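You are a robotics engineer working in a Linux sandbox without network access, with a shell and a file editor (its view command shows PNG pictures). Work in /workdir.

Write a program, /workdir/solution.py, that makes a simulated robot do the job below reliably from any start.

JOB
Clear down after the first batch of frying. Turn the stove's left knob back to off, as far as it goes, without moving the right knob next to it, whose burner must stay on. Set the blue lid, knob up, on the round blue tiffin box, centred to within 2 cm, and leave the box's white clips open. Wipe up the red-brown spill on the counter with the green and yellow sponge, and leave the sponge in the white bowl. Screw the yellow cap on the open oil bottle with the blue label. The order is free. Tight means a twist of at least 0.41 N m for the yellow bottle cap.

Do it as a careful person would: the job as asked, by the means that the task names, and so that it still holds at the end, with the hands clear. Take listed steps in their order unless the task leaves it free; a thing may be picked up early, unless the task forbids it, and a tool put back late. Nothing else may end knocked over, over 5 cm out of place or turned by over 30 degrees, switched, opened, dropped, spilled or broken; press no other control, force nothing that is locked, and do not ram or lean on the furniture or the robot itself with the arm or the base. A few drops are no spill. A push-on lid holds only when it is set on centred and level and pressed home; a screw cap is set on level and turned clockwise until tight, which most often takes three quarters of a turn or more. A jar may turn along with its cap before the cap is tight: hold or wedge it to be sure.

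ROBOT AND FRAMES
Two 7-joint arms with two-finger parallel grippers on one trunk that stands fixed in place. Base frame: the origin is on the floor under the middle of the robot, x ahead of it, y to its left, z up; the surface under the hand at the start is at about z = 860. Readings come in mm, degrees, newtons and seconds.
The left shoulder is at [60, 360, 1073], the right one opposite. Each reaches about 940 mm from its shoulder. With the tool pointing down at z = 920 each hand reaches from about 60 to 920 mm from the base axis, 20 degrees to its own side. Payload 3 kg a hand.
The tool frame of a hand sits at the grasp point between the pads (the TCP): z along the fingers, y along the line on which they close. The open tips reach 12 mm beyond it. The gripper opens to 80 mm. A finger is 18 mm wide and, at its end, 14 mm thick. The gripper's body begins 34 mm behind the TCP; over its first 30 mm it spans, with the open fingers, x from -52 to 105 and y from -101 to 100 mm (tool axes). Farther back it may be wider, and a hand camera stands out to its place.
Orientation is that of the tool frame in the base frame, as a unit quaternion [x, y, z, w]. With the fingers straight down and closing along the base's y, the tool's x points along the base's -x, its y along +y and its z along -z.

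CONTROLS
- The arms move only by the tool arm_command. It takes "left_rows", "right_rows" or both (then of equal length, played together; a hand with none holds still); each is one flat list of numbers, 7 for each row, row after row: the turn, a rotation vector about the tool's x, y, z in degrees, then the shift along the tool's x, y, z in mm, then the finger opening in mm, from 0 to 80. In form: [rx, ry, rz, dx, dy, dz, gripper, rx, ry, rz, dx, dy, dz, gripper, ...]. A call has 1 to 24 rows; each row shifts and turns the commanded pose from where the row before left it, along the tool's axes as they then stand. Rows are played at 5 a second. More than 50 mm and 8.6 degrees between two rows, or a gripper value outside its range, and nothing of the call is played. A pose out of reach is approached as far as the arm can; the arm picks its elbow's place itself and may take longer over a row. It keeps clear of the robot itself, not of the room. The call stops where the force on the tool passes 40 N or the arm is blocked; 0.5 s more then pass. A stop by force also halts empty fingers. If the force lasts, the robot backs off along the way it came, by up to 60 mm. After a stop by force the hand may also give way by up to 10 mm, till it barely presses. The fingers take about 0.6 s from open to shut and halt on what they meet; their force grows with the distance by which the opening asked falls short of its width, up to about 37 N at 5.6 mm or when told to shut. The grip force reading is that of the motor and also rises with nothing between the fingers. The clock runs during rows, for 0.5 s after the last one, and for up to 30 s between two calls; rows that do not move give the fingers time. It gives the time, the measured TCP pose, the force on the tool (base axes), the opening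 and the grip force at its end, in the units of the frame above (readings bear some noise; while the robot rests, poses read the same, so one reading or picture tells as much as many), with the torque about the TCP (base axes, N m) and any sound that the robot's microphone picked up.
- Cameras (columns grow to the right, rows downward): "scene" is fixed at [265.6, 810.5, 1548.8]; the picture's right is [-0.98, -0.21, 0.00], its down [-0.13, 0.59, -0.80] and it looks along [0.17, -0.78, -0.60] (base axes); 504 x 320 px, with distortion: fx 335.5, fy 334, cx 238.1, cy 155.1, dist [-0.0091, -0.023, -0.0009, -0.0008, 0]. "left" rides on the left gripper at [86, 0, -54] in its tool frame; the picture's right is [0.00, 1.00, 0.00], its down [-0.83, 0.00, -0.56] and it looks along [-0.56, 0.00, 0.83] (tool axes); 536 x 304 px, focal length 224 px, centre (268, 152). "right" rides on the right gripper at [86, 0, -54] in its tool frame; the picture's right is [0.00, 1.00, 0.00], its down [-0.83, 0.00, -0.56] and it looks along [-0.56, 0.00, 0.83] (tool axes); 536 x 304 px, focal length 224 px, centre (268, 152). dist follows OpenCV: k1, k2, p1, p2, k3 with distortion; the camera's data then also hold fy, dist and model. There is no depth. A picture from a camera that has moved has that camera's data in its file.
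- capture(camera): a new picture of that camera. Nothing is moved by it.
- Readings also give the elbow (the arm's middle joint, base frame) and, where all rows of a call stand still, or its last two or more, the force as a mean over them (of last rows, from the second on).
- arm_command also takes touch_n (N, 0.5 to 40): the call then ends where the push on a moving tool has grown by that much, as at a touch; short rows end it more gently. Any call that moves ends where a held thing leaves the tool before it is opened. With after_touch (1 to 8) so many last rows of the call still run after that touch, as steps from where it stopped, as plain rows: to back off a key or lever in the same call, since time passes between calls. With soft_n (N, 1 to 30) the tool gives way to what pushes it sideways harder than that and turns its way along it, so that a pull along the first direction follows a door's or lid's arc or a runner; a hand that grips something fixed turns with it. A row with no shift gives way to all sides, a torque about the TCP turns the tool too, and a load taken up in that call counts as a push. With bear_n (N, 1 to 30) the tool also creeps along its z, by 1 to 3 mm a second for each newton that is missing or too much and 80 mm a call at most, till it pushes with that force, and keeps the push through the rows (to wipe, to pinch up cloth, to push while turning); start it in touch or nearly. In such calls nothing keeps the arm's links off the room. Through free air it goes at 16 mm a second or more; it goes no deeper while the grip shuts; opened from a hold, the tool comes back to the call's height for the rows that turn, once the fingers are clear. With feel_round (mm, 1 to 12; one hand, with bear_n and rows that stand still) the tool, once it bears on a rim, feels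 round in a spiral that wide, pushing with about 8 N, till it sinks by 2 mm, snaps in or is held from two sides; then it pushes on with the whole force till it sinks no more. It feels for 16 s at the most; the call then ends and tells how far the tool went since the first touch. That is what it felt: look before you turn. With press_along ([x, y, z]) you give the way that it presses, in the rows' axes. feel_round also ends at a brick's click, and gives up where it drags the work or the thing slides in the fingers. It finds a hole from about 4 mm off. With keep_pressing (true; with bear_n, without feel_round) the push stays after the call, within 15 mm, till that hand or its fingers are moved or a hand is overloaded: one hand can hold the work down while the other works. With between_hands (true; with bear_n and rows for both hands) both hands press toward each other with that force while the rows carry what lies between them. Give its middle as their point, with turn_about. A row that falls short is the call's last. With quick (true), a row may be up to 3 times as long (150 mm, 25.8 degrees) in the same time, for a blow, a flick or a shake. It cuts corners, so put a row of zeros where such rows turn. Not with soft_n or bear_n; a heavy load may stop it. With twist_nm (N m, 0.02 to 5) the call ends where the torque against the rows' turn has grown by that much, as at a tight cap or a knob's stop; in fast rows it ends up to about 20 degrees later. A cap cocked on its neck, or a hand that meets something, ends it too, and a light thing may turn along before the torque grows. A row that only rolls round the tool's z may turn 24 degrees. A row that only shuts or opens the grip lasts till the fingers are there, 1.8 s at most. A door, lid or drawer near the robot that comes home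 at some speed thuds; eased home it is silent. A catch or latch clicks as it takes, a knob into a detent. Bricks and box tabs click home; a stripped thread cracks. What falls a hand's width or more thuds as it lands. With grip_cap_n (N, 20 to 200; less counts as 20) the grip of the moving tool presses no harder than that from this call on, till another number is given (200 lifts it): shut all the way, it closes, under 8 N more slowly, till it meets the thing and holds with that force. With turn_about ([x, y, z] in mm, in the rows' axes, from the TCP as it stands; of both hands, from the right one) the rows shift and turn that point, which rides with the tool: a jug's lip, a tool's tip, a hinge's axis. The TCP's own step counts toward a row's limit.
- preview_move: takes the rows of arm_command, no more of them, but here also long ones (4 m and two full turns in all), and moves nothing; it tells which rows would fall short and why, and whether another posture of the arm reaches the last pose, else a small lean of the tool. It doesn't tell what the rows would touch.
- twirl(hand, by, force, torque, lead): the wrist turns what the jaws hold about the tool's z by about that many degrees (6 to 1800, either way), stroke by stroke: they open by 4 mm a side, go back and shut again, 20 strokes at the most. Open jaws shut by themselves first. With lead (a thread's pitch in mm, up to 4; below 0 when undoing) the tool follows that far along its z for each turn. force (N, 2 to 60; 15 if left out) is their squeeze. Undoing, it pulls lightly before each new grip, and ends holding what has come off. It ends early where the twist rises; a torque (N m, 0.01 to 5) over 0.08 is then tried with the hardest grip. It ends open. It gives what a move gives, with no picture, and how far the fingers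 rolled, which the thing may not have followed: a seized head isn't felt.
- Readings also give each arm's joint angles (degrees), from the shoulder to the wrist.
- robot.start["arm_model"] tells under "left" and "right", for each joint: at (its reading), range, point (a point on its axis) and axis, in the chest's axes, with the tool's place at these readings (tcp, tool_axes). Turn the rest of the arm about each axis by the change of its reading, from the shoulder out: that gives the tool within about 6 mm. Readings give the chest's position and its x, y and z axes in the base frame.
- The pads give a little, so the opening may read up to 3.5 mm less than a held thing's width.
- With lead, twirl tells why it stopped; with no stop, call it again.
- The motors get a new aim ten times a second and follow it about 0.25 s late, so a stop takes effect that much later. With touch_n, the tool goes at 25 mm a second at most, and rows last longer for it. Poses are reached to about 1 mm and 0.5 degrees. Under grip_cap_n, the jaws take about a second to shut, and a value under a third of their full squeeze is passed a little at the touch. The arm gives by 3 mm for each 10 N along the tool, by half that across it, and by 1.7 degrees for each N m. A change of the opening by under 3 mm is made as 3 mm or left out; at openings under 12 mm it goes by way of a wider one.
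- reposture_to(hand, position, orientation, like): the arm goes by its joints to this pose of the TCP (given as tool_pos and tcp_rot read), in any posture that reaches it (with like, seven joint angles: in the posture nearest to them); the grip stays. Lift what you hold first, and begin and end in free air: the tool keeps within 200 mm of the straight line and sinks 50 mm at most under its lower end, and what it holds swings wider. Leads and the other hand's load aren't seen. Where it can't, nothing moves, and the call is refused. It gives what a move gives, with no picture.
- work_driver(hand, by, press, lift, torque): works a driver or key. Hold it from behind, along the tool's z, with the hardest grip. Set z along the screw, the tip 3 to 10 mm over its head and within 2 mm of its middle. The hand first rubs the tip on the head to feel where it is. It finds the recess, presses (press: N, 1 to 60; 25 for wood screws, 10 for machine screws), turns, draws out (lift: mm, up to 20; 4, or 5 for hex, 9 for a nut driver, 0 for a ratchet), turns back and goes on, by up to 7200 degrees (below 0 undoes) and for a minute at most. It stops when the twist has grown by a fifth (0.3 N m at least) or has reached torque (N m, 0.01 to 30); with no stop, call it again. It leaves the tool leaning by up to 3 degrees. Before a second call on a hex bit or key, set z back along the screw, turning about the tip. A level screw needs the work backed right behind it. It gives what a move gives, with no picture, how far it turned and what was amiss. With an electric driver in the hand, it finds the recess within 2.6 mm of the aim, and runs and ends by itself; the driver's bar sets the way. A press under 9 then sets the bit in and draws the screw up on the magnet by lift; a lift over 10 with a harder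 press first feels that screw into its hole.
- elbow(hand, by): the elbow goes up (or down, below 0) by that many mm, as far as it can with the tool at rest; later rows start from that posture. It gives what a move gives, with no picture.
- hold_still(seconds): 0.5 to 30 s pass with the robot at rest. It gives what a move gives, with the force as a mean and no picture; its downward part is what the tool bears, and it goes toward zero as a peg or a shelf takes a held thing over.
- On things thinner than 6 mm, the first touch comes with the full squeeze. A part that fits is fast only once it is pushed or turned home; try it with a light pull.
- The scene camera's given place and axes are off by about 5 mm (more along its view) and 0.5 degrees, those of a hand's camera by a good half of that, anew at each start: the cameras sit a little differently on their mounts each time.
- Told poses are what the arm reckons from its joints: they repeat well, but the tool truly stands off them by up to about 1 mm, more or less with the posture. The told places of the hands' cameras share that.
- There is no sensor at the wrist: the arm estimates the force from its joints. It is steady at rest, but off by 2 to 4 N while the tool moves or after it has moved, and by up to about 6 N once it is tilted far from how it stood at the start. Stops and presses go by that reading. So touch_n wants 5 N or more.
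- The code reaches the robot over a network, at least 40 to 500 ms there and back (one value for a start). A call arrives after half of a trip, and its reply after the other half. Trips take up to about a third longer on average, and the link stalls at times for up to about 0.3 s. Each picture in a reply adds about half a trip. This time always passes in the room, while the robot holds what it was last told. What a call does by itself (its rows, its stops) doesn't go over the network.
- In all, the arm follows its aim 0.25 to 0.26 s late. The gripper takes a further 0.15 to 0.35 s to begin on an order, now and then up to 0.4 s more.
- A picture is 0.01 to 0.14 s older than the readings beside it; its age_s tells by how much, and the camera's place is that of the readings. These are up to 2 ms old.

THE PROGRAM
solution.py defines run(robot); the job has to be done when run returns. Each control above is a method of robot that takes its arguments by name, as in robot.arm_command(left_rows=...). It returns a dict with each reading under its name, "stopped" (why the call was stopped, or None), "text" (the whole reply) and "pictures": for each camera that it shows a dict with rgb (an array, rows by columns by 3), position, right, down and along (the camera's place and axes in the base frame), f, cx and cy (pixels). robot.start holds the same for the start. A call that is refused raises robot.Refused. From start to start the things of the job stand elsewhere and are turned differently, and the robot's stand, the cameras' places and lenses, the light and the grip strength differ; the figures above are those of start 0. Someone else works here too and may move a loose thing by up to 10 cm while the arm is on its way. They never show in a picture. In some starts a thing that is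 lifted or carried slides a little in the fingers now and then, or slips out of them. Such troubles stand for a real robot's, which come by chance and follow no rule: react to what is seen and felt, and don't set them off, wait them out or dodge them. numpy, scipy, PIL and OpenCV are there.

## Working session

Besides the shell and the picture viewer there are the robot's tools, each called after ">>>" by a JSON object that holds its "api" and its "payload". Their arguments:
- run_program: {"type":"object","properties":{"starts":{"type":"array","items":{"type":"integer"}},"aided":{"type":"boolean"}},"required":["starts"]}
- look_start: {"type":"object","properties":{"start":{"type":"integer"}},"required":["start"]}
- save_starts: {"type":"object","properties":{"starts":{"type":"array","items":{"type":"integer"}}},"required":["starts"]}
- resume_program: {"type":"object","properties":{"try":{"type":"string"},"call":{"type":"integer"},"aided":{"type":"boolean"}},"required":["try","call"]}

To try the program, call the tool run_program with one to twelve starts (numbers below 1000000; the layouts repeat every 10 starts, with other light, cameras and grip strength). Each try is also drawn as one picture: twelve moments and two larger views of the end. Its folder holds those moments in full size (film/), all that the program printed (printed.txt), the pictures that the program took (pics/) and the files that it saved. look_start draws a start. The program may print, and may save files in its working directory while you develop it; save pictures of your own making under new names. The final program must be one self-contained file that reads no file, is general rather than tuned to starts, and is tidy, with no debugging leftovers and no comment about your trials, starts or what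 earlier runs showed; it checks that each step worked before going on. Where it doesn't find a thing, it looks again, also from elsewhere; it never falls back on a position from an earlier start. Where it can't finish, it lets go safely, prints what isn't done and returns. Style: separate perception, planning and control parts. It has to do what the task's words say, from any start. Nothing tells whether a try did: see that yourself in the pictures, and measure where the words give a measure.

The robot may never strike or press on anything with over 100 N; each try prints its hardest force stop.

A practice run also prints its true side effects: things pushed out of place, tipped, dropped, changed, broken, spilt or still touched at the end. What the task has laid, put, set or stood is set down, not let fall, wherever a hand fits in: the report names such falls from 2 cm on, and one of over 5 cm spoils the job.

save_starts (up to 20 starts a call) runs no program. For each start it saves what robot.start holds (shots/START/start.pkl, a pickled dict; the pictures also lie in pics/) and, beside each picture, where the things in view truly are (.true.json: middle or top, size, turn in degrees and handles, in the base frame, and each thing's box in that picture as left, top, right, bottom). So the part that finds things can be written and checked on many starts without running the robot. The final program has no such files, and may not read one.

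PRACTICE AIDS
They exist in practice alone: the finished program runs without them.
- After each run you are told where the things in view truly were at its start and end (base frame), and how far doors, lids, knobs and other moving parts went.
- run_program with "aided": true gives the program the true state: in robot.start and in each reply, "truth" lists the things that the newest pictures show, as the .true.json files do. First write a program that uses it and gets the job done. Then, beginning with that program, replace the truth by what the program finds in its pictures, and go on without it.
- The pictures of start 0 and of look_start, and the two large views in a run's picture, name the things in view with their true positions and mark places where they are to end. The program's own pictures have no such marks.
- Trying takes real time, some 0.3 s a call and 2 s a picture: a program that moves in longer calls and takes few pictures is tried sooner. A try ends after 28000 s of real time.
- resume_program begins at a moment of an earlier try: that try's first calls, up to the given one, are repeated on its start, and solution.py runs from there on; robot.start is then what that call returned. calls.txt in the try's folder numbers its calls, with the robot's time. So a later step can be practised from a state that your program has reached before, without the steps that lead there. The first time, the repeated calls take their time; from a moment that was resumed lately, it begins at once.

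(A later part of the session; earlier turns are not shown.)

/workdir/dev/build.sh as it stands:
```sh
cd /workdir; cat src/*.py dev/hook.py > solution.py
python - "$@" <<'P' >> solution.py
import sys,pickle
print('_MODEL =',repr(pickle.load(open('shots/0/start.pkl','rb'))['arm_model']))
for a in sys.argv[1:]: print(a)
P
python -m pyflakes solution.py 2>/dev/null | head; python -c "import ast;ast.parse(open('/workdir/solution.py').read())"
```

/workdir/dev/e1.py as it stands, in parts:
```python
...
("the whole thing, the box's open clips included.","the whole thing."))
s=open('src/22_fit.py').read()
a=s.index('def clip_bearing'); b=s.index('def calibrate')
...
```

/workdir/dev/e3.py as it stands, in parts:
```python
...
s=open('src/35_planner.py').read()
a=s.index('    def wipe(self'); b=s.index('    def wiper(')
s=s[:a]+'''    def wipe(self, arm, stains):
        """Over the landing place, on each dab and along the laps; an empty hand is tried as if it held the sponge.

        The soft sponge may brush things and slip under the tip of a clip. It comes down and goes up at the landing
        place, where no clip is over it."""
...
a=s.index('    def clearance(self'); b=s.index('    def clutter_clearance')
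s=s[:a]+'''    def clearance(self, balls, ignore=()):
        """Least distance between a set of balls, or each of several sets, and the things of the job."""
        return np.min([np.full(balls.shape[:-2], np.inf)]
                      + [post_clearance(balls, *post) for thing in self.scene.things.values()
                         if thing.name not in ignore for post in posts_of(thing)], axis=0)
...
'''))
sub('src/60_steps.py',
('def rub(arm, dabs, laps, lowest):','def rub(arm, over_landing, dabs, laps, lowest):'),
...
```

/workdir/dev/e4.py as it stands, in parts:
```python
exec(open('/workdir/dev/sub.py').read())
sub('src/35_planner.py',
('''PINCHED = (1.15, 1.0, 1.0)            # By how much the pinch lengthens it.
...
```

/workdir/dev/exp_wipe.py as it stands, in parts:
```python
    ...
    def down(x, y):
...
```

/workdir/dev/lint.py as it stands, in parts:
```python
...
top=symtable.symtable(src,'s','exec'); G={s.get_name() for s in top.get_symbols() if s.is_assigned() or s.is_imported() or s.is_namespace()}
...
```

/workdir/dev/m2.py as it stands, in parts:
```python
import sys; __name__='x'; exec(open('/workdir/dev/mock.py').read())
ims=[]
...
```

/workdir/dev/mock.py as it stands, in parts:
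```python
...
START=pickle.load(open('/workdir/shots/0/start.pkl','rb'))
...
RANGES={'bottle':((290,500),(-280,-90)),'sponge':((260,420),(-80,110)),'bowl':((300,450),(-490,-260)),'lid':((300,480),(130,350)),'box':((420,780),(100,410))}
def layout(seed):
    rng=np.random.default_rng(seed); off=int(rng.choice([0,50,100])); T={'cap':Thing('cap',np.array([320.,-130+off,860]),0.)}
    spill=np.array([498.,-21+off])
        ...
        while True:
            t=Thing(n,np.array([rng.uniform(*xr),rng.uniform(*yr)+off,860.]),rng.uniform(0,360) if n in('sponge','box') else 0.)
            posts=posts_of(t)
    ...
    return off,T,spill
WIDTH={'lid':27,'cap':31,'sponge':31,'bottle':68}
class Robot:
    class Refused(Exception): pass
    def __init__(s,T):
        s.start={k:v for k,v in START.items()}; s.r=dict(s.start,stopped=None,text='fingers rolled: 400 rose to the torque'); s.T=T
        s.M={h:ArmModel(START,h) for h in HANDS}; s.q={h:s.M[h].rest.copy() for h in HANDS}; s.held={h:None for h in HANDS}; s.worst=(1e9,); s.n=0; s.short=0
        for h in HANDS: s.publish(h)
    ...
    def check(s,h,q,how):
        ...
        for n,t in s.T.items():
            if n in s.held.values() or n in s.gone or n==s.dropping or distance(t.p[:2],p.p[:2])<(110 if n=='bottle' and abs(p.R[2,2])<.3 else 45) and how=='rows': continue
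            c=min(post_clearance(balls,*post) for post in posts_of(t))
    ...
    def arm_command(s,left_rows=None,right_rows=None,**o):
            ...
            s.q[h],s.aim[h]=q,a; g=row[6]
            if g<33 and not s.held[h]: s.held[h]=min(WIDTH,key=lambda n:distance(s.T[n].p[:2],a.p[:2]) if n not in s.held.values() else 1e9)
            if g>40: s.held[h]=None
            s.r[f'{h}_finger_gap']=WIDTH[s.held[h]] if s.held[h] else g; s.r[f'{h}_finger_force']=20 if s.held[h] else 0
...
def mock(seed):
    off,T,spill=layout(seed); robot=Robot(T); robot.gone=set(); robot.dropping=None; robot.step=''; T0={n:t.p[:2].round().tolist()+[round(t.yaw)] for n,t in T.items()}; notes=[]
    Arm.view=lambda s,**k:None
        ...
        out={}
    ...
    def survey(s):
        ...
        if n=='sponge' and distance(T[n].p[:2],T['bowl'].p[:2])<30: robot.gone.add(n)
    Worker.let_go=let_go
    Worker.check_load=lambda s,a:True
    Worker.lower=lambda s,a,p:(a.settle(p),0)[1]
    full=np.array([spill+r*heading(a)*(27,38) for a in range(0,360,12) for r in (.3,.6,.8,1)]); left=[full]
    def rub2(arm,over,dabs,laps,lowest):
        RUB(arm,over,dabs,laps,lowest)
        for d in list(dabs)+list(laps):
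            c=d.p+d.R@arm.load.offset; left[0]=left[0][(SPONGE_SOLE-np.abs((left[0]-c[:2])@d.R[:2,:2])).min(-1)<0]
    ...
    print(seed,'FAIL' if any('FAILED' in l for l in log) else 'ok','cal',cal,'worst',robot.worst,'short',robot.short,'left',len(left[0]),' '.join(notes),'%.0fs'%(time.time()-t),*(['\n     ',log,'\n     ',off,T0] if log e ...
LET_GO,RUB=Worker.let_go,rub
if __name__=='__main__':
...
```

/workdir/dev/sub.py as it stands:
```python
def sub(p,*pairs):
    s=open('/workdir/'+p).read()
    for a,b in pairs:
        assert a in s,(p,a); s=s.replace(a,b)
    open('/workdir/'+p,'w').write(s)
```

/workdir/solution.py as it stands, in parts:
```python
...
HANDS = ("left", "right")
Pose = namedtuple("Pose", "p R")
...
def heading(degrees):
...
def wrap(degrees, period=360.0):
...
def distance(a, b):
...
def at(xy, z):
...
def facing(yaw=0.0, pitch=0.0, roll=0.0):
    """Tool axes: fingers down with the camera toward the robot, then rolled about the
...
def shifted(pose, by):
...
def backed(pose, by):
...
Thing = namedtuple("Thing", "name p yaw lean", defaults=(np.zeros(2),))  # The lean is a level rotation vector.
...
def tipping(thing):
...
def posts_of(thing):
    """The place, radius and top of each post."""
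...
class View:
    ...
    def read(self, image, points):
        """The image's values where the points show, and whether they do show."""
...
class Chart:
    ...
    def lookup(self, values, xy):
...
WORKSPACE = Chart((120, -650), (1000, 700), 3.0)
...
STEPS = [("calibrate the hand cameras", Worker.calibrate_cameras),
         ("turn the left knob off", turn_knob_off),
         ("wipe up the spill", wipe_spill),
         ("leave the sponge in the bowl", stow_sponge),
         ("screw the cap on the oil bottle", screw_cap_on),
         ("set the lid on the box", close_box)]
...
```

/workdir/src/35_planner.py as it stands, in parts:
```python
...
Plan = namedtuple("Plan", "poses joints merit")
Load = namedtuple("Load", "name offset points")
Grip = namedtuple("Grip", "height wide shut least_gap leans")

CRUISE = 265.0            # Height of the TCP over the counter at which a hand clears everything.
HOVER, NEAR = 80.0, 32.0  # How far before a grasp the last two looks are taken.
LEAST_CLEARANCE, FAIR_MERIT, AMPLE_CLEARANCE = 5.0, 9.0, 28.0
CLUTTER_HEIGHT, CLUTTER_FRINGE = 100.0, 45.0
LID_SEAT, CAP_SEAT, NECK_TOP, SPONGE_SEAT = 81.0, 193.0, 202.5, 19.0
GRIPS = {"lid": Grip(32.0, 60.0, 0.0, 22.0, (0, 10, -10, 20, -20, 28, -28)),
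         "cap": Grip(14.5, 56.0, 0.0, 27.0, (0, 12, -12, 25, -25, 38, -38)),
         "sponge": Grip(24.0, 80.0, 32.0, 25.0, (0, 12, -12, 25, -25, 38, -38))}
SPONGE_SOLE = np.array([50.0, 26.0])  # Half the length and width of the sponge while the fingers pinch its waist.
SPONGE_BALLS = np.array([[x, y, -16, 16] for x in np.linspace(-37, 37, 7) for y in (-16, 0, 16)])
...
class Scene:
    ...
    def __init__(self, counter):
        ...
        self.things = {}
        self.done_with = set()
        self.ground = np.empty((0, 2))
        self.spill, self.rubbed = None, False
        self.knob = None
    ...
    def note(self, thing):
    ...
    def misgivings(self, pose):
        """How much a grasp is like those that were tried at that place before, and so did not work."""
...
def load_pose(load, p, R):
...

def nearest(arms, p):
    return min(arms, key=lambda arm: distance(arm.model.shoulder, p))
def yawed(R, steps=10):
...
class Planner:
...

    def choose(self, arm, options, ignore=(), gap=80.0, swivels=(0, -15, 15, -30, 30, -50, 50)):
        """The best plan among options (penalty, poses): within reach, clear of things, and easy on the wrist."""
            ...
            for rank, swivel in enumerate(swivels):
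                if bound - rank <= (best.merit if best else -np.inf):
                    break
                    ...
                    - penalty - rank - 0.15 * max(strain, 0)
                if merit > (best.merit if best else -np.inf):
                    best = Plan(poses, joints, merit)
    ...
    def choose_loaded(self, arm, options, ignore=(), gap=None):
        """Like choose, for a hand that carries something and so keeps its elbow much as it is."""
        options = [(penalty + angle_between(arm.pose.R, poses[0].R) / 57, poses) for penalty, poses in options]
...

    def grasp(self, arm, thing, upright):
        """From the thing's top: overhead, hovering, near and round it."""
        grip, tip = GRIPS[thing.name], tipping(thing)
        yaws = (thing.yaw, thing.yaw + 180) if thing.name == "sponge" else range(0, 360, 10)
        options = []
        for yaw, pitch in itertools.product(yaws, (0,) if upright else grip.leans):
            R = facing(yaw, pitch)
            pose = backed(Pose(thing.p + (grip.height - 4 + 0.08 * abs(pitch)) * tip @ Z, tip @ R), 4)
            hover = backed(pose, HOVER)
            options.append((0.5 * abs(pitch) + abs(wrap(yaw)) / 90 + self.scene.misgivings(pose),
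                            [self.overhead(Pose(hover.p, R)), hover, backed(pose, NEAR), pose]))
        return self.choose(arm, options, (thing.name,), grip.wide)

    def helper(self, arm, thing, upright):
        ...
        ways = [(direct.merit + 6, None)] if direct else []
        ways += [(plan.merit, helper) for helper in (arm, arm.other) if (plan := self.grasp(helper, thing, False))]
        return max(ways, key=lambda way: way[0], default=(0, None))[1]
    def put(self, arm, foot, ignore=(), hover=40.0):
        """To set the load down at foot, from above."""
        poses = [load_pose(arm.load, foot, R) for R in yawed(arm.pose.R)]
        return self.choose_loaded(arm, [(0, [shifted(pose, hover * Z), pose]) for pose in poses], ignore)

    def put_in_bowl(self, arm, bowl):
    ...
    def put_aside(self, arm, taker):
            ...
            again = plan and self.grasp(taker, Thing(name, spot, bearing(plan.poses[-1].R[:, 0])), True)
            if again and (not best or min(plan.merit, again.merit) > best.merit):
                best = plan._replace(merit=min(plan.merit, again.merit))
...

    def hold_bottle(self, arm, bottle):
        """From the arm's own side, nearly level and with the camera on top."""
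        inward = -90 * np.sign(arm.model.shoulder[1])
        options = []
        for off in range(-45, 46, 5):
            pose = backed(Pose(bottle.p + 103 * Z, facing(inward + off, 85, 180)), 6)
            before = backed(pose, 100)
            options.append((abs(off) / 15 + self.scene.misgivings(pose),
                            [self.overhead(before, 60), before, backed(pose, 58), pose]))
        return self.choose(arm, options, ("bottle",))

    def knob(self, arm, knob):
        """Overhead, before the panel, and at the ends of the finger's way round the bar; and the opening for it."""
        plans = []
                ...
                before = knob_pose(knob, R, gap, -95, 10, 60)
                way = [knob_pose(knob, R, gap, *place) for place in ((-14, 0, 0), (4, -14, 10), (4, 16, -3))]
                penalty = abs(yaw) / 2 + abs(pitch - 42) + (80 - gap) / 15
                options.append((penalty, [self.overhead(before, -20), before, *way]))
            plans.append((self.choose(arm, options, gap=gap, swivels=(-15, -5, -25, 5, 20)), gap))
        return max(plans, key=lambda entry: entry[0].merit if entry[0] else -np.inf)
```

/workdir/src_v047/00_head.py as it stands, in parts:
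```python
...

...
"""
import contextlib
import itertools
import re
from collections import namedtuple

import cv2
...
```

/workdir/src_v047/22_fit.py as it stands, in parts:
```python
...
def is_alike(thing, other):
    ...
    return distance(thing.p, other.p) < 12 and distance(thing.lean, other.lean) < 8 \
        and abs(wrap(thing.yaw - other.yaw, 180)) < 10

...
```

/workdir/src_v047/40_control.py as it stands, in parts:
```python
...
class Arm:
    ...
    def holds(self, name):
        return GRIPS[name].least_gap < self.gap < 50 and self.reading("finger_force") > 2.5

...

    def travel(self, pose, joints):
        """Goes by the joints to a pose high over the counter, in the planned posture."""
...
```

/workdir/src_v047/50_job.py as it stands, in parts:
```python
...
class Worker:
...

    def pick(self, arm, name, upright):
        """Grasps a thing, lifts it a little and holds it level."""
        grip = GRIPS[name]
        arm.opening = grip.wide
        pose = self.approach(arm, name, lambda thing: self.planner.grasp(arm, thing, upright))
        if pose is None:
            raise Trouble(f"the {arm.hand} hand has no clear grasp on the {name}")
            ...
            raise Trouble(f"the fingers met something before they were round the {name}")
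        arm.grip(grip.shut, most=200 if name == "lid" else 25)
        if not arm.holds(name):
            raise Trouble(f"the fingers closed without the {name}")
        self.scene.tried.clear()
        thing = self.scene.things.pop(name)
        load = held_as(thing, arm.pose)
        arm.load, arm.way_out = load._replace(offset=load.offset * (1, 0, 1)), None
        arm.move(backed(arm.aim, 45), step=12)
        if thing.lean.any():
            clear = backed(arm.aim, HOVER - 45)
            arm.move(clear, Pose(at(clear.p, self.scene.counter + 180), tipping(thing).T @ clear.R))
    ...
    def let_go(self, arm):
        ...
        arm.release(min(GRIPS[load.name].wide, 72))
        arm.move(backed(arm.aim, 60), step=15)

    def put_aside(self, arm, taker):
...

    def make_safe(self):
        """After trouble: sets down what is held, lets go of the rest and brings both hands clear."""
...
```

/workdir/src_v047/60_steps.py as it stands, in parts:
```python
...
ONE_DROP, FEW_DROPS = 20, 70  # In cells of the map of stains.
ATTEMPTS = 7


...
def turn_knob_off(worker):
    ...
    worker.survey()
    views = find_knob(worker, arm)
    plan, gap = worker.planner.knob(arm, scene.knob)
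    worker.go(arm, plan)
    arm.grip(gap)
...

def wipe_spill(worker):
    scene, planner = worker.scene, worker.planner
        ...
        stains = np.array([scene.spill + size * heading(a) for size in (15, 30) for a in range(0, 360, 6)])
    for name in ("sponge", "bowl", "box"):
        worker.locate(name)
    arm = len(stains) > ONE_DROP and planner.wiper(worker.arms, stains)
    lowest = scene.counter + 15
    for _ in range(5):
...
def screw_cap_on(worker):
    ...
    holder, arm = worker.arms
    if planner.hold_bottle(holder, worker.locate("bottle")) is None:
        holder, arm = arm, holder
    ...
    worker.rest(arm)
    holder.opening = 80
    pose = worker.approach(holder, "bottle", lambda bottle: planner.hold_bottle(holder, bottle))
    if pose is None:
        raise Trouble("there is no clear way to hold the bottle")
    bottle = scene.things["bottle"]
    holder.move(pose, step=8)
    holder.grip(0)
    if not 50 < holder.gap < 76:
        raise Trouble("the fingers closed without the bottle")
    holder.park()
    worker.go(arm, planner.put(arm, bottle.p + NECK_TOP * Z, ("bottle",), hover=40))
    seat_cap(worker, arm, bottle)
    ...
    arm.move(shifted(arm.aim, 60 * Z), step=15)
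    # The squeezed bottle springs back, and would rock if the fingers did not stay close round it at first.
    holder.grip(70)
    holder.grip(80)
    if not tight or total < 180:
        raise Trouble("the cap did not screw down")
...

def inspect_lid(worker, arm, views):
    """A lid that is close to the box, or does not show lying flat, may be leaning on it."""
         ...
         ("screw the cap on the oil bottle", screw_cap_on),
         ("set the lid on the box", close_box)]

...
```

```bash
cd /workdir; python - <<'E'
exec(open('/workdir/dev/sub.py').read())
sub('src/00_head.py',("import contextlib\n","import contextlib\nimport copy\n"))
sub('src/22_fit.py',("""        and abs(wrap(thing.yaw - other.yaw, 180)) < 10""","""        and (thing.name != "sponge" or abs(wrap(thing.yaw - other.yaw, 180)) < 10)"""))
sub('src/35_planner.py',
('''Grip = namedtuple("Grip", "height wide shut least_gap leans")''','''Grip = namedtuple("Grip", "height out wide shut force gaps leans")'''),
('''GRIPS = {"lid": Grip(32.0, 60.0, 0.0, 22.0, (0, 10, -10, 20, -20, 28, -28)),
         "cap": Grip(14.5, 56.0, 0.0, 27.0, (0, 12, -12, 25, -25, 38, -38)),
         "sponge": Grip(24.0, 80.0, 32.0, 25.0, (0, 12, -12, 25, -25, 38, -38))}
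''','''# Where a thing is held (up and out from its foot), the openings asked before and in the grasp, the greatest force,
# the openings that tell of a hold, and how the hand may lean from upright.
GRIPS = {"lid": Grip(32.0, 0.0, 60.0, 0.0, 200.0, (22, 50), (0, 10, -10, 20, -20, 28, -28)),
         "cap": Grip(14.5, 0.0, 56.0, 0.0, 25.0, (27, 50), (0, 12, -12, 25, -25, 38, -38)),
         "sponge": Grip(24.0, 0.0, 80.0, 32.0, 25.0, (25, 50), (0, 12, -12, 25, -25, 38, -38)),
         "box": Grip(78.0, 69.0, 40.0, 0.0, 200.0, (-1, 15), (0, 10, -10, 20, -20)),
         "bottle": Grip(103.0, 0.0, 80.0, 0.0, 200.0, (50, 76), (85,))}
'''),
("""        self.done_with = set()
""","""        self.done_with = set()
        self.homes = {}
"""),
('''def nearest(arms, p):''','''def merit_of(*plans):
    return max((plan.merit for plan in plans if plan), default=-np.inf)


def nearest(arms, p):'''),
("""                if bound - rank <= (best.merit if best else -np.inf):""","""                if bound - rank <= merit_of(best):"""),
("""                if merit > (best.merit if best else -np.inf):""","""                if merit > merit_of(best):"""),
("""        return max(plans, key=lambda entry: entry[0].merit if entry[0] else -np.inf)
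""","""        return max(plans, key=lambda entry: merit_of(entry[0]))
"""),
("""            if again and (not best or min(plan.merit, again.merit) > best.merit):""","""            if again and min(plan.merit, again.merit) > merit_of(best):"""),
('''    def grasp(self, arm, thing, upright):
        """From the thing's top: overhead, hovering, near and round it."""
        grip, tip = GRIPS[thing.name], tipping(thing)
        yaws = (thing.yaw, thing.yaw + 180) if thing.name == "sponge" else range(0, 360, 10)
        options = []
        for yaw, pitch in itertools.product(yaws, (0,) if upright else grip.leans):
            R = facing(yaw, pitch)
            pose = backed(Pose(thing.p + (grip.height - 4 + 0.08 * abs(pitch)) * tip @ Z, tip @ R), 4)
            hover = backed(pose, HOVER)
            options.append((0.5 * abs(pitch) + abs(wrap(yaw)) / 90 + self.scene.misgivings(pose),
                            [self.overhead(Pose(hover.p, R)), hover, backed(pose, NEAR), pose]))
        return self.choose(arm, options, (thing.name,), grip.wide)
''','''    def from_above(self, thing, upright):
        grip, tip = GRIPS[thing.name], tipping(thing)
        yaws = (thing.yaw, thing.yaw + 180) if thing.name == "sponge" else range(0, 360, 10)
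        for yaw, pitch in itertools.product(yaws, (0,) if upright else grip.leans):
            R = facing(yaw, pitch)
            spot = (grip.height - 4 + 0.08 * abs(pitch)) * Z + grip.out * R[:, 1]
            pose = backed(Pose(thing.p + tip @ spot, tip @ R), 4)
            hover = backed(pose, HOVER)
            yield (0.5 * abs(pitch) + abs(wrap(yaw)) / 90,
                   [self.overhead(Pose(hover.p, R)), hover, backed(pose, NEAR), pose])

    def from_the_side(self, arm, thing):
        """From the arm's own side, nearly level and with the camera on top."""
        grip, inward = GRIPS[thing.name], -90 * np.sign(arm.model.shoulder[1])
        for off, pitch in itertools.product(range(-45, 46, 5), grip.leans):
            pose = backed(Pose(thing.p + grip.height * Z, facing(inward + off, pitch, 180)), 6)
            before = backed(pose, 100)
            yield abs(off) / 15, [self.overhead(before, 60), before, backed(pose, 58), pose]

    def grasp(self, arm, thing, upright=False, to=None):
        """Overhead, hovering, near and round the thing; if it is to be slid to a place, such that it can be."""
        options = []
        for penalty, poses in self.from_the_side(arm, thing) if thing.name == "bottle" else self.from_above(thing, upright):
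            after = [] if to is None else [shifted(pose, to - thing.p) for pose in reversed(poses)]
            options.append((penalty + self.scene.misgivings(poses[-1]), poses + after))
        plan = self.choose(arm, options, (thing.name,), GRIPS[thing.name].wide)
        return plan and plan._replace(poses=plan.poses[:4])

    def slider(self, arms, thing, to):
        """The arm that can best slide a thing straight to that place; None if neither can or others are in the way."""
        way = np.array([[*(xy + shift), self.scene.counter, radius] for xy, radius, _ in posts_of(thing)
                        for shift in np.linspace(0, (to - thing.p)[:2], 10)])
        if self.clearance(way, (thing.name,)) < 0:
            return None
        merits = {arm: plan.merit for arm in arms if (plan := self.grasp(arm, thing, to=to))}
        return max(merits, key=merits.get, default=None)

    def has_room(self, thing):
        """Whether a thing would stand on the bare counter there, apart from the others."""
        posts = np.array([[*xy, self.scene.counter, radius] for xy, radius, _ in posts_of(thing)])
        return (WORKSPACE.lookup(self.scene.bare_room, posts) > posts[:, 3]).all() \\
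            and self.clearance(posts, (thing.name,)) > 15

    def supposing(self, thing):
        """A planner for the scene as it would be if a thing stood there."""
        scene = copy.copy(self.scene)
        scene.things = {**scene.things, thing.name: thing}
        return Planner(scene)

    def way_made(self, arms, margin):
        """A thing as it should stand for an action to have room, if it is in the way and can be slid there.
        The function margin tells of a planner by how much its plan for the action is good enough."""
        if margin(self) > 0:
            return None
        things = self.scene.things
        blockers = [things[name] for name in GRIPS if name in things
                    and margin(self.supposing(things[name]._replace(p=things[name].p - 1000 * Z))) > 0]
        best, best_margin = None, 0.0
        for size, thing, toward in itertools.product((40, 80, 130, 190), blockers, range(0, 360, 30)):
            moved = thing._replace(p=thing.p + at(size * heading(toward), 0))
            gained = margin(self.supposing(moved)) if self.has_room(moved) else 0.0
            if gained > best_margin and self.slider(arms, thing, moved.p):
                best, best_margin = moved, gained
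            if best_margin > 12:
                break
        return best
'''),
("""if (plan := self.grasp(helper, thing, False))]""","""if (plan := self.grasp(helper, thing))]"""),
('''        """To set the load down at foot, from above."""
        poses = [load_pose(arm.load, foot, R) for R in yawed(arm.pose.R)]
        return self.choose_loaded(arm, [(0, [shifted(pose, hover * Z), pose]) for pose in poses], ignore)
''','''        """To set the load down at foot, from above, such that the hand can back out and rise."""
        options = []
        for R in yawed(arm.pose.R):
            pose = load_pose(arm.load, foot, R)
            out = backed(pose, BACK_OUT)
            options.append((0, [shifted(pose, hover * Z), self.overhead(out), out, pose]))
        return self.choose_loaded(arm, options, ignore)
'''),
("""HOVER, NEAR = 80.0, 32.0  # How far before a grasp the last two looks are taken.
""","""HOVER, NEAR = 80.0, 32.0  # How far before a grasp the last two looks are taken.
BACK_OUT = 60.0           # How far a hand draws back from what it has set down.
"""),
('''    def hold_bottle(self, arm, bottle):
        """From the arm's own side, nearly level and with the camera on top."""
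        inward = -90 * np.sign(arm.model.shoulder[1])
        options = []
        for off in range(-45, 46, 5):
            pose = backed(Pose(bottle.p + 103 * Z, facing(inward + off, 85, 180)), 6)
            before = backed(pose, 100)
            options.append((abs(off) / 15 + self.scene.misgivings(pose),
                            [self.overhead(before, 60), before, backed(pose, 58), pose]))
        return self.choose(arm, options, ("bottle",))

''',''),
("""                way = [knob_pose(knob, R, gap, *place) for place in ((-14, 0, 0), (4, -14, 10), (4, 16, -3))]
""","""                way = [knob_pose(knob, R, gap, *place)
                       for place in ((-68, 8, 40), (-41, 5, 20), (-14, 0, 0), (4, -14, 10), (4, 16, -3))]
"""),
('''"""Overhead, before the panel, and at the ends of the finger's way round the bar; and the opening for it."""''','''"""Overhead, before the panel, and along the finger's way to the bar and round it; and the opening for it."""'''),
)
sub('src/40_control.py',
("""        return GRIPS[name].least_gap < self.gap < 50 and self.reading("finger_force") > 2.5""",
"""        least, most = GRIPS[name].gaps
        return least < self.gap < most and self.reading("finger_force") > 2.5"""),
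("""    def travel(self, pose, joints):""",'''    def ease_open(self, opening):
        """A squeezed thing springs back, and would rock if the fingers did not stay close round it at first."""
        self.grip(opening - 10)
        self.grip(opening)

    def travel(self, pose, joints):'''))
sub('src/50_job.py',
('''    def pick(self, arm, name, upright):
        """Grasps a thing, lifts it a little and holds it level."""
        grip = GRIPS[name]
        arm.opening = grip.wide
        pose = self.approach(arm, name, lambda thing: self.planner.grasp(arm, thing, upright))
''','''    def take_hold(self, arm, name, **options):
        grip = GRIPS[name]
        arm.opening = grip.wide
        pose = self.approach(arm, name, lambda thing: self.planner.grasp(arm, thing, **options))
'''),
('''        arm.grip(grip.shut, most=200 if name == "lid" else 25)
''','''        arm.grip(grip.shut, grip.force)
'''),
('''        self.scene.tried.clear()
        thing = self.scene.things.pop(name)
''','''        self.scene.tried.clear()

    def pick(self, arm, name, upright):
        """Grasps a thing, lifts it a little and holds it level."""
        self.take_hold(arm, name, upright=upright)
        thing = self.scene.things.pop(name)
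'''),
('''        arm.move(backed(arm.aim, 60), step=15)
''','''        arm.move(backed(arm.aim, BACK_OUT), step=15)
'''),
('''    def make_safe(self):''','''    def slide(self, name, to):
        """Moves a thing straight along the counter, hardly lifting it."""
        arm = self.planner.slider(self.arms, self.locate(name), to)
        if arm is None:
            raise Trouble(f"there is no clear way to slide the {name}")
        self.rest(arm.other)
        self.take_hold(arm, name, to=to)
        thing, start = self.scene.things[name], arm.aim
        arm.move(shifted(start, 6 * Z), step=2)
        arm.touch(shifted(start, to - thing.p + 6 * Z), 5, force=15)
        shift = at(arm.aim.p - start.p, 0)
        arm.way_out = shifted(arm.way_out, shift)
        arm.move(shifted(start, shift), step=1.5)
        arm.ease_open(GRIPS[name].wide)
        self.scene.note(thing._replace(p=thing.p + shift))
        self.survey()
        if distance(self.scene.things[name].p, to) > 20:
            raise Trouble(f"the {name} did not get to where it was to be slid")

    def make_way(self, margin):
        """Slides aside a thing that leaves an action too little room, and remembers where it belongs."""
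        moved = self.planner.way_made(self.arms, margin)
        if moved:
            if moved.name in ("box", "bottle"):
                self.scene.homes.setdefault(moved.name, self.scene.things[moved.name].p)
            self.slide(moved.name, moved.p)

    def make_safe(self):'''))
sub('src/60_steps.py',
('''    views = find_knob(worker, arm)
''','''    views = find_knob(worker, arm)
    worker.make_way(lambda planner: merit_of(planner.knob(arm, scene.knob)[0]) - LEAST_KNOB_MERIT)
'''),
('''ATTEMPTS = 7
''','''LEAST_KNOB_MERIT, LEAST_WIPING_MERIT, LEAST_GRASP_MERIT = 6.0, -26.0, -10.0
ATTEMPTS = 7
'''),
('''def wipe_spill(worker):''','''def make_room_to_wipe(worker, stains):
    def at_stains(planner):
        return merit_of(*(planner.wipe(arm, stains) for arm in worker.arms)) - LEAST_WIPING_MERIT

    def at_sponge(planner):
        return merit_of(*(planner.grasp(arm, planner.scene.things["sponge"]) for arm in worker.arms)) - LEAST_GRASP_MERIT

    for name in ("sponge", "bowl", "box"):
        worker.locate(name)
    worker.make_way(at_stains)
    worker.make_way(lambda planner: min(at_stains(planner), at_sponge(planner)))


def wipe_spill(worker):'''),
('''    for name in ("sponge", "bowl", "box"):
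        worker.locate(name)
    arm = len(stains) > ONE_DROP and planner.wiper(worker.arms, stains)
''','''    if len(stains) <= ONE_DROP:
        return
    make_room_to_wipe(worker, stains)
    arm = planner.wiper(worker.arms, stains)
'''),
('''    if planner.hold_bottle(holder, worker.locate("bottle")) is None:''','''    if planner.grasp(holder, worker.locate("bottle")) is None:'''),
('''    holder.opening = 80
    pose = worker.approach(holder, "bottle", lambda bottle: planner.hold_bottle(holder, bottle))
    if pose is None:
        raise Trouble("there is no clear way to hold the bottle")
    bottle = scene.things["bottle"]
    holder.move(pose, step=8)
    holder.grip(0)
    if not 50 < holder.gap < 76:
        raise Trouble("the fingers closed without the bottle")
    holder.park()
''','''    worker.take_hold(holder, "bottle")
    holder.park()
    bottle = scene.things["bottle"]
'''),
('''    # The squeezed bottle springs back, and would rock if the fingers did not stay close round it at first.
    holder.grip(70)
    holder.grip(80)
''','''    holder.ease_open(GRIPS["bottle"].wide)
'''),
('''def inspect_lid(''','''def put_back(worker):
    for name, home in worker.scene.homes.items():
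        worker.survey()
        if distance(worker.locate(name).p, home) > 20:
            worker.slide(name, home)


def inspect_lid('''),
('''         ("set the lid on the box", close_box)]''','''         ("put back what was in the way", put_back),
         ("set the lid on the box", close_box)]'''))
sub('dev/mock.py',
("WIDTH={'lid':27,'cap':31,'sponge':31,'bottle':68}","WIDTH={'lid':27,'cap':31,'sponge':31,'bottle':68,'box':3}"),
("s.held[h]=min(WIDTH,key=lambda n:distance(s.T[n].p[:2],a.p[:2]) if n not in s.held.values() else 1e9)","s.held[h]=min(WIDTH,key=lambda n:abs(distance(s.T[n].p[:2],a.p[:2])-GRIPS[n].out) if n not in s.held.values() else 1e9); s.from_=a.p"),
("if g>40: s.held[h]=None","""if g>39 and s.held[h]:
                if s.sliding: s.T[s.held[h]]=s.T[s.held[h]]._replace(p=s.T[s.held[h]].p+at(a.p-s.from_,0))
                s.held[h]=None"""),
("(110 if n=='bottle' and abs(p.R[2,2])<.3 else 45)","(110 if n=='bottle' and abs(p.R[2,2])<.3 or n=='box' and s.sliding=='box' else 45)"),
("robot.dropping=None;  robot.step" if 0 else "robot.gone=set(); robot.dropping=None;","robot.gone=set(); robot.dropping=robot.sliding=None;"),
("    Worker.let_go=let_go\n","""    Worker.let_go=let_go
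    def slide(s,n,to):
        robot.sliding=n; notes.append(f'SLIDE {n} {(to-T[n].p)[:2].round().astype(int).tolist()}')
        try: SLIDE(s,n,to)
        finally: robot.sliding=None
    Worker.slide=slide
"""),
("LET_GO,RUB=Worker.let_go,rub","LET_GO,RUB,SLIDE=Worker.let_go,rub,Worker.slide"),
("s.M={h:ArmModel(START,h) for h in HANDS};","s.M={h:Loose(START,h) for h in HANDS};"),
("class Robot:","""import inspect
class Loose(ArmModel): pass
exec(__import__('textwrap').dedent(open('/workdir/src/30_model.py').read().split('    def follow(')[1].split('    def posture')[0].join(['    def follow(',''])).replace('+ 5','+ 1').replace('- 5','- 1').replace('38.0','28.0')); Loose.follow=follow
class Robot:"""))
E
cat src/*.py > solution.py; python dev/lint.py; export OMP_NUM_THREADS=1 V=1; (timeout 560 python dev/mock.py - 4 5 6 7 16 18 24 27 29 30 33 35 > dev/o1.txt 2>&1 &  timeout 560 python dev/mock.py - 54 60 71 85 49 52 57 59 65 75 44 > dev/o2.txt 2>&1; wait); cat dev/o1.txt dev/o2.txt | sed "s/'//g" | cut -c1-250
```

```text
attrs never read set()
4 ok cal [8, 7] worst (5, bottle, left, rub2>rub>press) short 0 left 0 SLIDE bottle [40, 0] r:sponge l:sponge r:sponge SLIDE bottle [-40, 0] l:lid 99s
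5 ok cal [7, 7] worst (26, box, left, <lambda>) short 0 left 0 SLIDE box [-20, 35] l:sponge r:sponge SLIDE box [20, -35] l:lid 66s
6 ok cal [7, 7] worst (27, box, left, <lambda>) short 0 left 0 SLIDE box [0, 80] r:sponge l:cap SLIDE box [0, -80] l:lid 93s
7 ok cal [7, 7] worst (9, bottle, left, rub2>rub>press) short 0 left 0 SLIDE box [-40, 69] l:sponge r:sponge SLIDE box [40, -69] l:lid 55s
16 ok cal [7, 7] worst (29, bottle, left, fetch>pick>take_hold>approach>settle) short 0 left 0 SLIDE box [-69, 40] r:sponge l:cap SLIDE box [69, -40] l:lid 81s
18 ok cal [7, 7] worst (21, bottle, right, rest>go) short 0 left 0 SLIDE box [0, 80] r:sponge l:sponge r:sponge SLIDE box [0, -80] l:lid 99s
54 FAIL cal [8, 7] worst (23, sponge, right, fetch>pick>take_hold>grip>stay) short 0 left 120 l:lid 69s 
      [wipe: the right hand has no clear grasp on the sponge, wipe: the right hand has no clear grasp on the sponge, FAILED wipe, leave: the right hand has no clear grasp on the sponge, leave: the right hand has no clear grasp on the sponge, FAILED l
      0 {cap: [320.0, -130.0, 0], bottle: [399.0, -265.0, 0], sponge: [352.0, -64.0, 164], bowl: [400.0, -460.0, 0], lid: [467.0, 335.0, 0], box: [460.0, 108.0, 104]}
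60 ok cal [8, 8] worst (14, lid, right, fetch>pick>take_hold>touch) short 0 left 0 SLIDE box [0, 80] SLIDE lid [35, 20] r:sponge l:cap SLIDE box [0, -80] l:lid 129s
71 ok cal [8, 7] worst (9, bottle, left, rub2>rub>press) short 0 left 0 SLIDE bottle [80, 0] l:sponge r:sponge SLIDE bottle [-80, 0] l:lid 92s
85 ok cal [7, 8] worst (-8, bottle, right, rub2>rub>press) short 0 left 0 l:sponge r:sponge l:lid 25s
49 ok cal [8, 7] worst (7, box, left, rub2>rub>press) short 0 left 0 SLIDE box [-80, 0] l:sponge r:sponge SLIDE box [80, 0] l:lid 38s
52 ok cal [7, 7] worst (10, lid, left, fetch>pick>take_hold>touch) short 0 left 0 SLIDE box [0, 80] l:sponge r:sponge SLIDE box [0, -80] l:lid 57s
57 ok cal [8, 7] worst (23, box, left, ) short 0 left 0 SLIDE box [40, 69] r:sponge l:cap SLIDE box [-40, -69] l:lid 89s
```

```bash
cd /workdir; cat > dev/m3.py <<'E'
import sys; __name__='x'; exec(open('/workdir/dev/mock.py').read())
go=Worker.go
def go2(s,a,p):
    if p and a.load: print(a.hand,'now',a.joints.round(),'plan',p.joints[0].round(),p.joints[-1].round(),round(p.merit))
    go(s,a,p)
    if p and a.load: print('   got',a.joints.round())
Worker.go=go2
mock(int(sys.argv[1]))
E
python dev/m3.py 85; grep -h -A3 "go .*merit" runs/037_start307/log.txt | sed -n 1,400p | grep -v shot | cut -c1-170 | awk '/go /{g=$0; next} / (l|r) n[1-9][0-9] /{if(g){print g; print $0; g=""}}' | head -24
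```

```text
left now [ 57. -28. -30. 167. -22.  39. -27.] plan [ 69. -14. -30. 158. -12.  36. -54.] [ 70.  -7. -30. 159.  -7.  27. -58.] 22
   got [ 69. -14. -30. 158. -12.  35. -54.]
right now [107.  18. -50. 126.  19.  44. -31.] plan [ 45.  22.   0. 111.   0.  47. -30.] [ 45.  26.   0. 112.   0.  42. -30.] -1
   got [ 90.  32. -50. 110.  31.  53. -50.]
right now [ 84.  32. -50.  75.  24.  84. -40.] plan [ 80. -53. -50. 159. -44.  78. -12.] [ 71. -30. -50. 166. -41.  49. -18.] 25
   got [ 74. -48. -45. 160. -39.  74. -16.]
right now [ 52.  -6.   0. 152.   0.  35.  52.] plan [  5. -40.   0. 141.   0.  78.   5.] [  5. -40.   0. 141.   0.  78.   5.] 28
   got [  5. -40.   0. 141.   0.  78.   5.]
right now [  5. -40.   0. 141.   0.  78.   5.] plan [ 39. -23.   0. 136.   0.  67.  39.] [ 39. -22.   0. 140.   0.  61.  39.] 28
   got [ 39. -23.   0. 136.   0.  67.  39.]
left now [  2. -21.   0. 160.   1.  61.   2.] plan [ 15.   2.   0. 111.   5.  86.  14.] [ 15.   8.   0. 120.   5.  71.  13.] 28
   got [ 15.   2.   0. 111.   5.  86.  14.]
85 ok cal [7, 8] worst (-8, 'bottle', 'right', 'rub2>rub>press') short 0 left 0 l:sponge r:sponge l:lid 19s
   go right merit 11 [503.9, 79.8, 885.3] yaw 90 tilt 0 [42, 21, 2, 110, -1, 47, -44]
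74 t140 arm_c r n10  [499.5, 79.7, 929.9] gap 32.8 9.7 F [-0.0, -1.0, -0.0] q [45, 21, 0, 110, 0, 47, -45] 
   go right merit 27 [437.5, 91.3, 883.0] yaw 150 tilt 0 [42, 17, 6, 117, -2, 44, -99]
100 t191 arm_c r n19  [449.2, 86.6, 927.8] gap 32.8 8.9 F [-0.0, -0.0, -1.0] q [34, 18, 15, 117, -7, 44, -95] 
   go right merit 20 [322.3, -308.4, 910.9] yaw 50 tilt 20 [-4, -39, 23, 161, 2, 71, -39]
119 t233 arm_c r n24  [322.0, -308.3, 1006.3] gap 32.8 9.9 F [-1.0, 0.0, -1.0] q [7, -37, 10, 160, -4, 72, -33] 
   go left merit 22 [350.1, 86.5, 876.6] yaw -60 tilt 25 [60, -10, -8, 165, 56, 2, -64]
146 t300 arm_c l n16 {'touch_n': 6.0} [350.8, 85.5, 876.2] gap 32.0 22.4 F [-1.0, -0.0, -2.0] q [127, -11, -84, 168, 18, -11, -37] stopped in row 12 (left hand): the forc
   go right merit 27 [400.0, -330.0, 1165.6] yaw 30 tilt 0 [-25, -43, 23, 140, 15, 81, -41]
162 t331 arm_c r n24  [396.8, -305.8, 1118.5] gap 32.4 22.4 F [0.0, 0.0, -1.0] q [-1, -39, 9, 147, 4, 72, -24] 
   go right merit 28 [357.9, -104.1, 1077.7] yaw 30 tilt 0 [34, -29, 5, 140, 2, 68, 8]
174 t350 arm_c r n13  [357.4, -104.0, 1117.0] gap 32.4 22.5 F [0.0, -1.0, -1.0] q [8, -33, 27, 140, 15, 70, -3] 
   go left merit 28 [599.2, 271.3, 973.7] yaw 0 tilt 0 [8, 0, 1, 117, 0, 63, 9]
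206 t438 arm_c l n16  [599.2, 271.6, 1083.1] gap 28.4 44.4 F [-1.0, 0.0, -4.0] q [10, 0, -1, 117, 0, 63, 9] 
```

```bash
cd /workdir; python - <<'E'
exec(open('/workdir/dev/sub.py').read())
sub('src/35_planner.py',
("""                if merit > merit_of(best):
                    best = Plan(poses, joints, merit)
""","""                if merit > merit_of(best):
                    best = Plan(poses, joints, merit)
                if arm.load:
                    break
"""),
('''        """Like choose, for a hand that carries something and so keeps its elbow much as it is."""''',
 '''        """Like choose, for a hand that carries something and so keeps its elbow as it is, as far as it can."""'''),
('''def nearest(arms, p):''','''def margin_of(plans, least):
    """How far the best of the plans is from the least merit that will do (0) toward the greatest (1)."""
    return (merit_of(*plans) - least) / (AMPLE_CLEARANCE - least)


def nearest(arms, p):'''),
("""            if best_margin > 12:""","""            if best_margin > 0.5:"""),
("""        The function margin tells of a planner by how much its plan for the action is good enough.""","""        Given a planner, the function margin tells the margin of its plans for that action."""))
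sub('src/60_steps.py',
("merit_of(planner.knob(arm, scene.knob)[0]) - LEAST_KNOB_MERIT","margin_of(planner.knob(arm, scene.knob)[:1], LEAST_KNOB_MERIT)"),
("merit_of(*(planner.wipe(arm, stains) for arm in worker.arms)) - LEAST_WIPING_MERIT","margin_of([planner.wipe(arm, stains) for arm in worker.arms], LEAST_WIPING_MERIT)"),
("""merit_of(*(planner.grasp(arm, planner.scene.things["sponge"]) for arm in worker.arms)) - LEAST_GRASP_MERIT""","""margin_of([planner.grasp(arm, planner.scene.things["sponge"]) for arm in worker.arms], LEAST_GRASP_MERIT)"""))
sub('dev/mock.py',
("def layout(seed):\n","""DISCS={'bottle':(395,-195,105),'sponge':(330,15,95),'bowl':(365,-390,115),'lid':(370,235,110),'box':(600,270,215)}
REAL={0:(0,(325,308),(626,216),(319,7),(406,-117),(385,-388)),1:(50,(320,211),(570,243),(318,76),(314,-173),(396,-414)),2:(100,(455,273),(762,283),(387,59),(436,-71),(345,-338)),3:(100,(386,390),(730,315),(362,72),(412,-147),(410,-331)),4:(0,(349,285),(568,132),(275,72),(454,-218),(397,-372)),5:(50,(309,357),(668,266),(365,98),(314,-169),(317,-397)),6:(100,(314,291),(515,253),(320,96),(475,-112),(353,-352)),7:(100,(385,274),(599,272),(311,110),(358,-104),(318,-315)),8:(100,(401,318),(658,301),(306,165),(400,-71),(416,-320)),9:(100,(441,279),(428,489),(364,93),(451,-49),(330,-183))}
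def spot(rng,n,seed):
    if seed<1000: return [rng.uniform(*r) for r in RANGES[n]]
    while True:
        p=np.array(DISCS[n][:2])+DISCS[n][2]*np.sqrt(rng.uniform())*heading(rng.uniform(0,360))
        if n!='box' or p[1]>130: return p
def layout(seed):
    if seed<0:
        l=-seed%10; off,*P=REAL[l]; import re as _re
        yaw=[float(x.split()[-1]) for x in open(f'/workdir/runs/037_start{300+l if l else 310}/log.txt') if 'note sponge' in x][0]
        T={n:Thing(n,at(p,860),yaw if n=='sponge' else [189,61,28,87,1,288,24,23,347,43][l] if n=='box' else 0.) for n,p in zip(('lid','box','sponge','bottle','bowl','cap'),P+[(320,-130+off)])}
        return off,T,np.array([498.,-21+off])
"""),
("np.array([rng.uniform(*xr),rng.uniform(*yr)+off,860.])","at(spot(rng,n,seed),860)+off*Y"))
E
cat src/*.py > solution.py; python dev/lint.py; export OMP_NUM_THREADS=1 V=1; (timeout 560 python dev/mock.py -10 -5 > dev/o1.txt 2>&1 &  timeout 560 python dev/mock.py - -5 -4 -3 -2 -1 85 4 > dev/o2.txt 2>&1; wait); cat dev/o1.txt dev/o2.txt | sed "s/'//g" | cut -c1-250
```

```text
attrs never read set()
-10 ok cal [7, 7] worst (6, bottle, left, fetch>pick>take_hold>grip>stay) short 0 left 0 l:sponge r:sponge l:cap l:lid 30s
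-9 ok cal [8, 8] worst (24, bottle, right, bring>go) short 0 left 0 l:sponge r:sponge l:lid 20s
-8 ok cal [7, 7] worst (10, bottle, right, rest>go) short 0 left 0 l:sponge l:sponge r:sponge l:lid 27s
-7 ok cal [7, 7] worst (21, bottle, left, fetch>pick>take_hold>grip>stay) short 0 left 0 r:sponge l:cap l:lid 71s
-6 ok cal [7, 7] worst (7, box, left, rub2>rub>press) short 0 left 0 l:sponge r:sponge l:lid 32s
-5 ok cal [7, 7] worst (23, bottle, right, rest>go) short 0 left 0 r:sponge l:cap l:lid 58s
-4 ok cal [7, 7] worst (7, box, left, rub2>rub>press) short 0 left 0 l:sponge r:sponge l:lid 30s
-3 ok cal [7, 7] worst (14, bottle, right, fetch>pick>take_hold>grip>stay) short 0 left 0 r:sponge l:lid 25s
-2 ok cal [8, 7] worst (9, box, left, <lambda>) short 0 left 0 l:sponge r:sponge l:lid 29s
-1 ok cal [8, 7] worst (12, lid, right, fetch>pick>take_hold>touch) short 0 left 0 r:sponge l:cap l:lid 69s
85 FAIL cal [7, 8] worst (9, bottle, right, fetch>pick>take_hold>approach>settle) short 0 left 120 l:sponge r:sponge r:sponge r:sponge l:lid 59s 
      [wipe: stains are left on the counter, wipe: stains are left on the counter, FAILED wipe] 
      100 {cap: [320.0, -30.0, 0], bottle: [389.0, -92.0, 0], sponge: [336.0, 187.0, 286], bowl: [335.0, -237.0, 0], lid: [332.0, 346.0, 0], box: [531.0, 214.0, 89]}
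4 ok cal [8, 7] worst (10, bottle, left, rub2>rub>press) short 0 left 0 SLIDE bottle [0, -40] r:sponge l:sponge r:sponge l:cap SLIDE bottle [0, 40] l:lid 141s
```

```bash
cd /workdir; python - <<'E'
exec(open('/workdir/dev/sub.py').read())
sub('src/35_planner.py',
("""gap=80.0, swivels=(0, -15, 15, -30, 30, -50, 50)):""","""gap=80.0, swivels=SWIVELS):"""),
("""CLUTTER_HEIGHT, CLUTTER_FRINGE""","""SWIVELS = (0, -15, 15, -30, 30, -50, 50)  # Of the elbow, from the top.
CLUTTER_HEIGHT, CLUTTER_FRINGE"""),
("""        plan = self.choose(arm, options, (thing.name,), GRIPS[thing.name].wide)
""","""        plan = self.choose(arm, options, (thing.name,), GRIPS[thing.name].wide, SWIVELS[:5] if upright else SWIVELS)
"""))
E
cat src/*.py > solution.py; python dev/lint.py; bash dev/build.sh; cat >> solution.py <<'E'
# experiment: slide things there and back
def _slides(w):
    w.survey()
    for name, by in (('box', (-40, 69, 0)), ('bottle', (0, -40, 0))):
        home = w.locate(name).p
        if name == 'box':
            cands = [home + at(s * heading(a), 0) for s in (80, 40) for a in range(60, 420, 30)]
        else:
            cands = [home + at(s * heading(a), 0) for s in (80, 40) for a in range(0, 360, 30)]
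        to = next(c for c in cands if w.planner.has_room(w.scene.things[name]._replace(p=c)) and w.planner.slider(w.arms, w.scene.things[name], c))
        w.scene.homes.setdefault(name, home); print('slide', name, home.round(), to.round()); w.slide(name, to)
        print('  now', w.scene.things[name].p.round(), round(w.scene.things[name].yaw))
STEPS[:] = [STEPS[0], ('slides', _slides), STEPS[5]]
E
```

```text
attrs never read set()
```

>>> {"api": "run_program", "payload": {"starts": [302,300], "aided": true}}

```text
start 302: the program ran to its end; ended at 229 s after 122 calls; force stops 0; side effects: sponge was laid on the spill, not wiped over it; picture: runs/048_start302/film.png
truly, at the start (base frame, mm): left stove knob middle [934.0, 105.0, 906.0], turned to 90.0 degrees (shut 0.0, open 170.0); tiffin lid middle [455.0, 273.0, 879.0], turned -45.0 degrees; blue tiffin box middle [762.0, 283.0, 903.0], turned 23.0 degrees; sponge middle [387.0, 59.0, 876.0]; mixing bowl top [345.0, -338.0, 868.0], turned 9.0 degrees; blue oil bottle middle [436.0, -71.0, 961.0], turned 99.0 degrees; right stove knob middle [934.0, 15.0, 906.0], turned to 90.0 degrees (shut 0.0, open 170.0); back tiffin clip middle [675.0, 331.0, 906.0], turned to 100.0 degrees (shut 0.0, open 100.0); kadai pan middle [674.0, -140.0, 908.0], turned -90.0 degrees; cereal bowl middle [345.0, -338.0, 894.0], turned 9.0 degrees; mustard cup middle [602.0, -301.0, 885.0], turned -90.0 degrees; cumin cup middle [562.0, -350.0, 885.0], turned -90.0 degrees
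truly, at the end (base frame, mm): left stove knob middle [934.0, 105.0, 906.0], turned to 90.0 degrees (shut 0.0, open 170.0); tiffin lid middle [455.0, 273.0, 879.0], turned -45.0 degrees; blue tiffin box middle [765.0, 280.0, 903.0], turned 23.0 degrees; sponge middle [387.0, 59.0, 876.0]; mixing bowl top [345.0, -338.0, 868.0], turned 9.0 degrees; blue oil bottle middle [440.0, -75.0, 961.0], turned 96.0 degrees; right stove knob middle [934.0, 15.0, 906.0], turned to 90.0 degrees (shut 0.0, open 170.0); cereal bowl middle [345.0, -338.0, 894.0], turned 9.0 degrees
truly, parts that move: left stove knob turns from 0 (shut) to 170 (open) degrees: 90 at the start, 90 to 90 on the way, 90 at the end; right stove knob turns from 0 (shut) to 170 (open) degrees: 90 at the start, 90 to 90 on the way, 90 at the end; back tiffin clip turns from 0 (shut) to 100 (open) degrees: 100 at the start, 100 to 100 on the way, 100 at the end; front tiffin clip turns from 0 (shut) to 100 (open) degrees: 100 at the start, 100 to 100 on the way, 100 at the end; side tiffin clip turns from 0 (shut) to 100 (open) degrees: 100 at the start, 100 to 100 on the way, 100 at the end
Done: calibrate the hand cameras.
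slide box [761. 282. 860.] [801. 352. 860.]
  now [793. 351. 860.] 28
slide bottle [435. -73. 860.] [515. -73. 860.]
  now [514. -75. 860.] 0
Done: slides.
Done: put back what was in the way.
calls 122 cpu 57

start 300: the program ran to its end; ended at 198 s after 120 calls; force stops 0; side effects: kadai was pushed out of place; sponge was laid on the spill, not wiped over it; picture: runs/048_start300/film.png
truly, at the start (base frame, mm): left stove knob middle [934.0, 5.0, 906.0], turned to 90.0 degrees (shut 0.0, open 170.0); tiffin lid middle [325.0, 308.0, 879.0], turned 164.0 degrees; blue tiffin box middle [626.0, 216.0, 903.0], turned -175.0 degrees; sponge middle [319.0, 7.0, 876.0]; blue oil bottle middle [406.0, -117.0, 961.0], turned -8.0 degrees; right stove knob middle [934.0, -85.0, 906.0], turned to 90.0 degrees (shut 0.0, open 170.0); front tiffin clip middle [667.0, 307.0, 906.0], turned to 100.0 degrees (shut 0.0, open 100.0); back tiffin clip middle [694.0, 144.0, 906.0], turned to 100.0 degrees (shut 0.0, open 100.0); side tiffin clip middle [528.0, 200.0, 906.0], turned to 100.0 degrees (shut 0.0, open 100.0); kadai pan middle [674.0, -240.0, 908.0], turned -90.0 degrees; mustard cup middle [602.0, -401.0, 885.0], turned -90.0 degrees; coriander cup middle [663.0, -411.0, 885.0], turned -90.0 degrees; spice spoon middle [687.0, -481.0, 907.0], turned -110.0 degrees; cumin cup middle [563.0, -449.0, 885.0], turned -90.0 degrees; chilli cup middle [624.0, -459.0, 885.0], turned -90.0 degrees; round spice box middle [624.0, -459.0, 890.0], turned -90.0 degrees
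truly, at the end (base frame, mm): left stove knob middle [934.0, 5.0, 906.0], turned to 90.0 degrees (shut 0.0, open 170.0); tiffin lid middle [325.0, 308.0, 879.0], turned 164.0 degrees; blue tiffin box middle [625.0, 218.0, 903.0], turned -174.0 degrees; sponge middle [319.0, 7.0, 876.0]; mixing bowl top [385.0, -388.0, 868.0], turned -125.0 degrees; blue oil bottle middle [408.0, -119.0, 961.0], turned -7.0 degrees; right stove knob middle [934.0, -85.0, 906.0], turned to 90.0 degrees (shut 0.0, open 170.0); cereal bowl middle [385.0, -388.0, 894.0], turned -125.0 degrees; side tiffin clip middle [527.0, 200.0, 906.0], turned to 100.0 degrees (shut 0.0, open 100.0)
truly, parts that move: left stove knob turns from 0 (shut) to 170 (open) degrees: 90 at the start, 90 to 90 on the way, 90 at the end; right stove knob turns from 0 (shut) to 170 (open) degrees: 90 at the start, 90 to 90 on the way, 90 at the end; front tiffin clip turns from 0 (shut) to 100 (open) degrees: 100 at the start, 100 to 100 on the way, 100 at the end; back tiffin clip turns from 0 (shut) to 100 (open) degrees: 100 at the start, 100 to 100 on the way, 100 at the end; side tiffin clip turns from 0 (shut) to 100 (open) degrees: 100 at the start, 100 to 100 on the way, 100 at the end; top counter unit drawer slides from 0 (shut) to 475 (open) mm: 0 at the start, 0 to 0 on the way, 0 at the end
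Done: calibrate the hand cameras.
slide box [627. 215. 861.] [558. 255. 861.]
  now [556. 251. 861.] 190
slide bottle [ 406. -118.  861.] [ 486. -118.  861.]
  now [ 486. -119.  861.] 0
Done: slides.
Done: put back what was in the way.
calls 120 cpu 35
```

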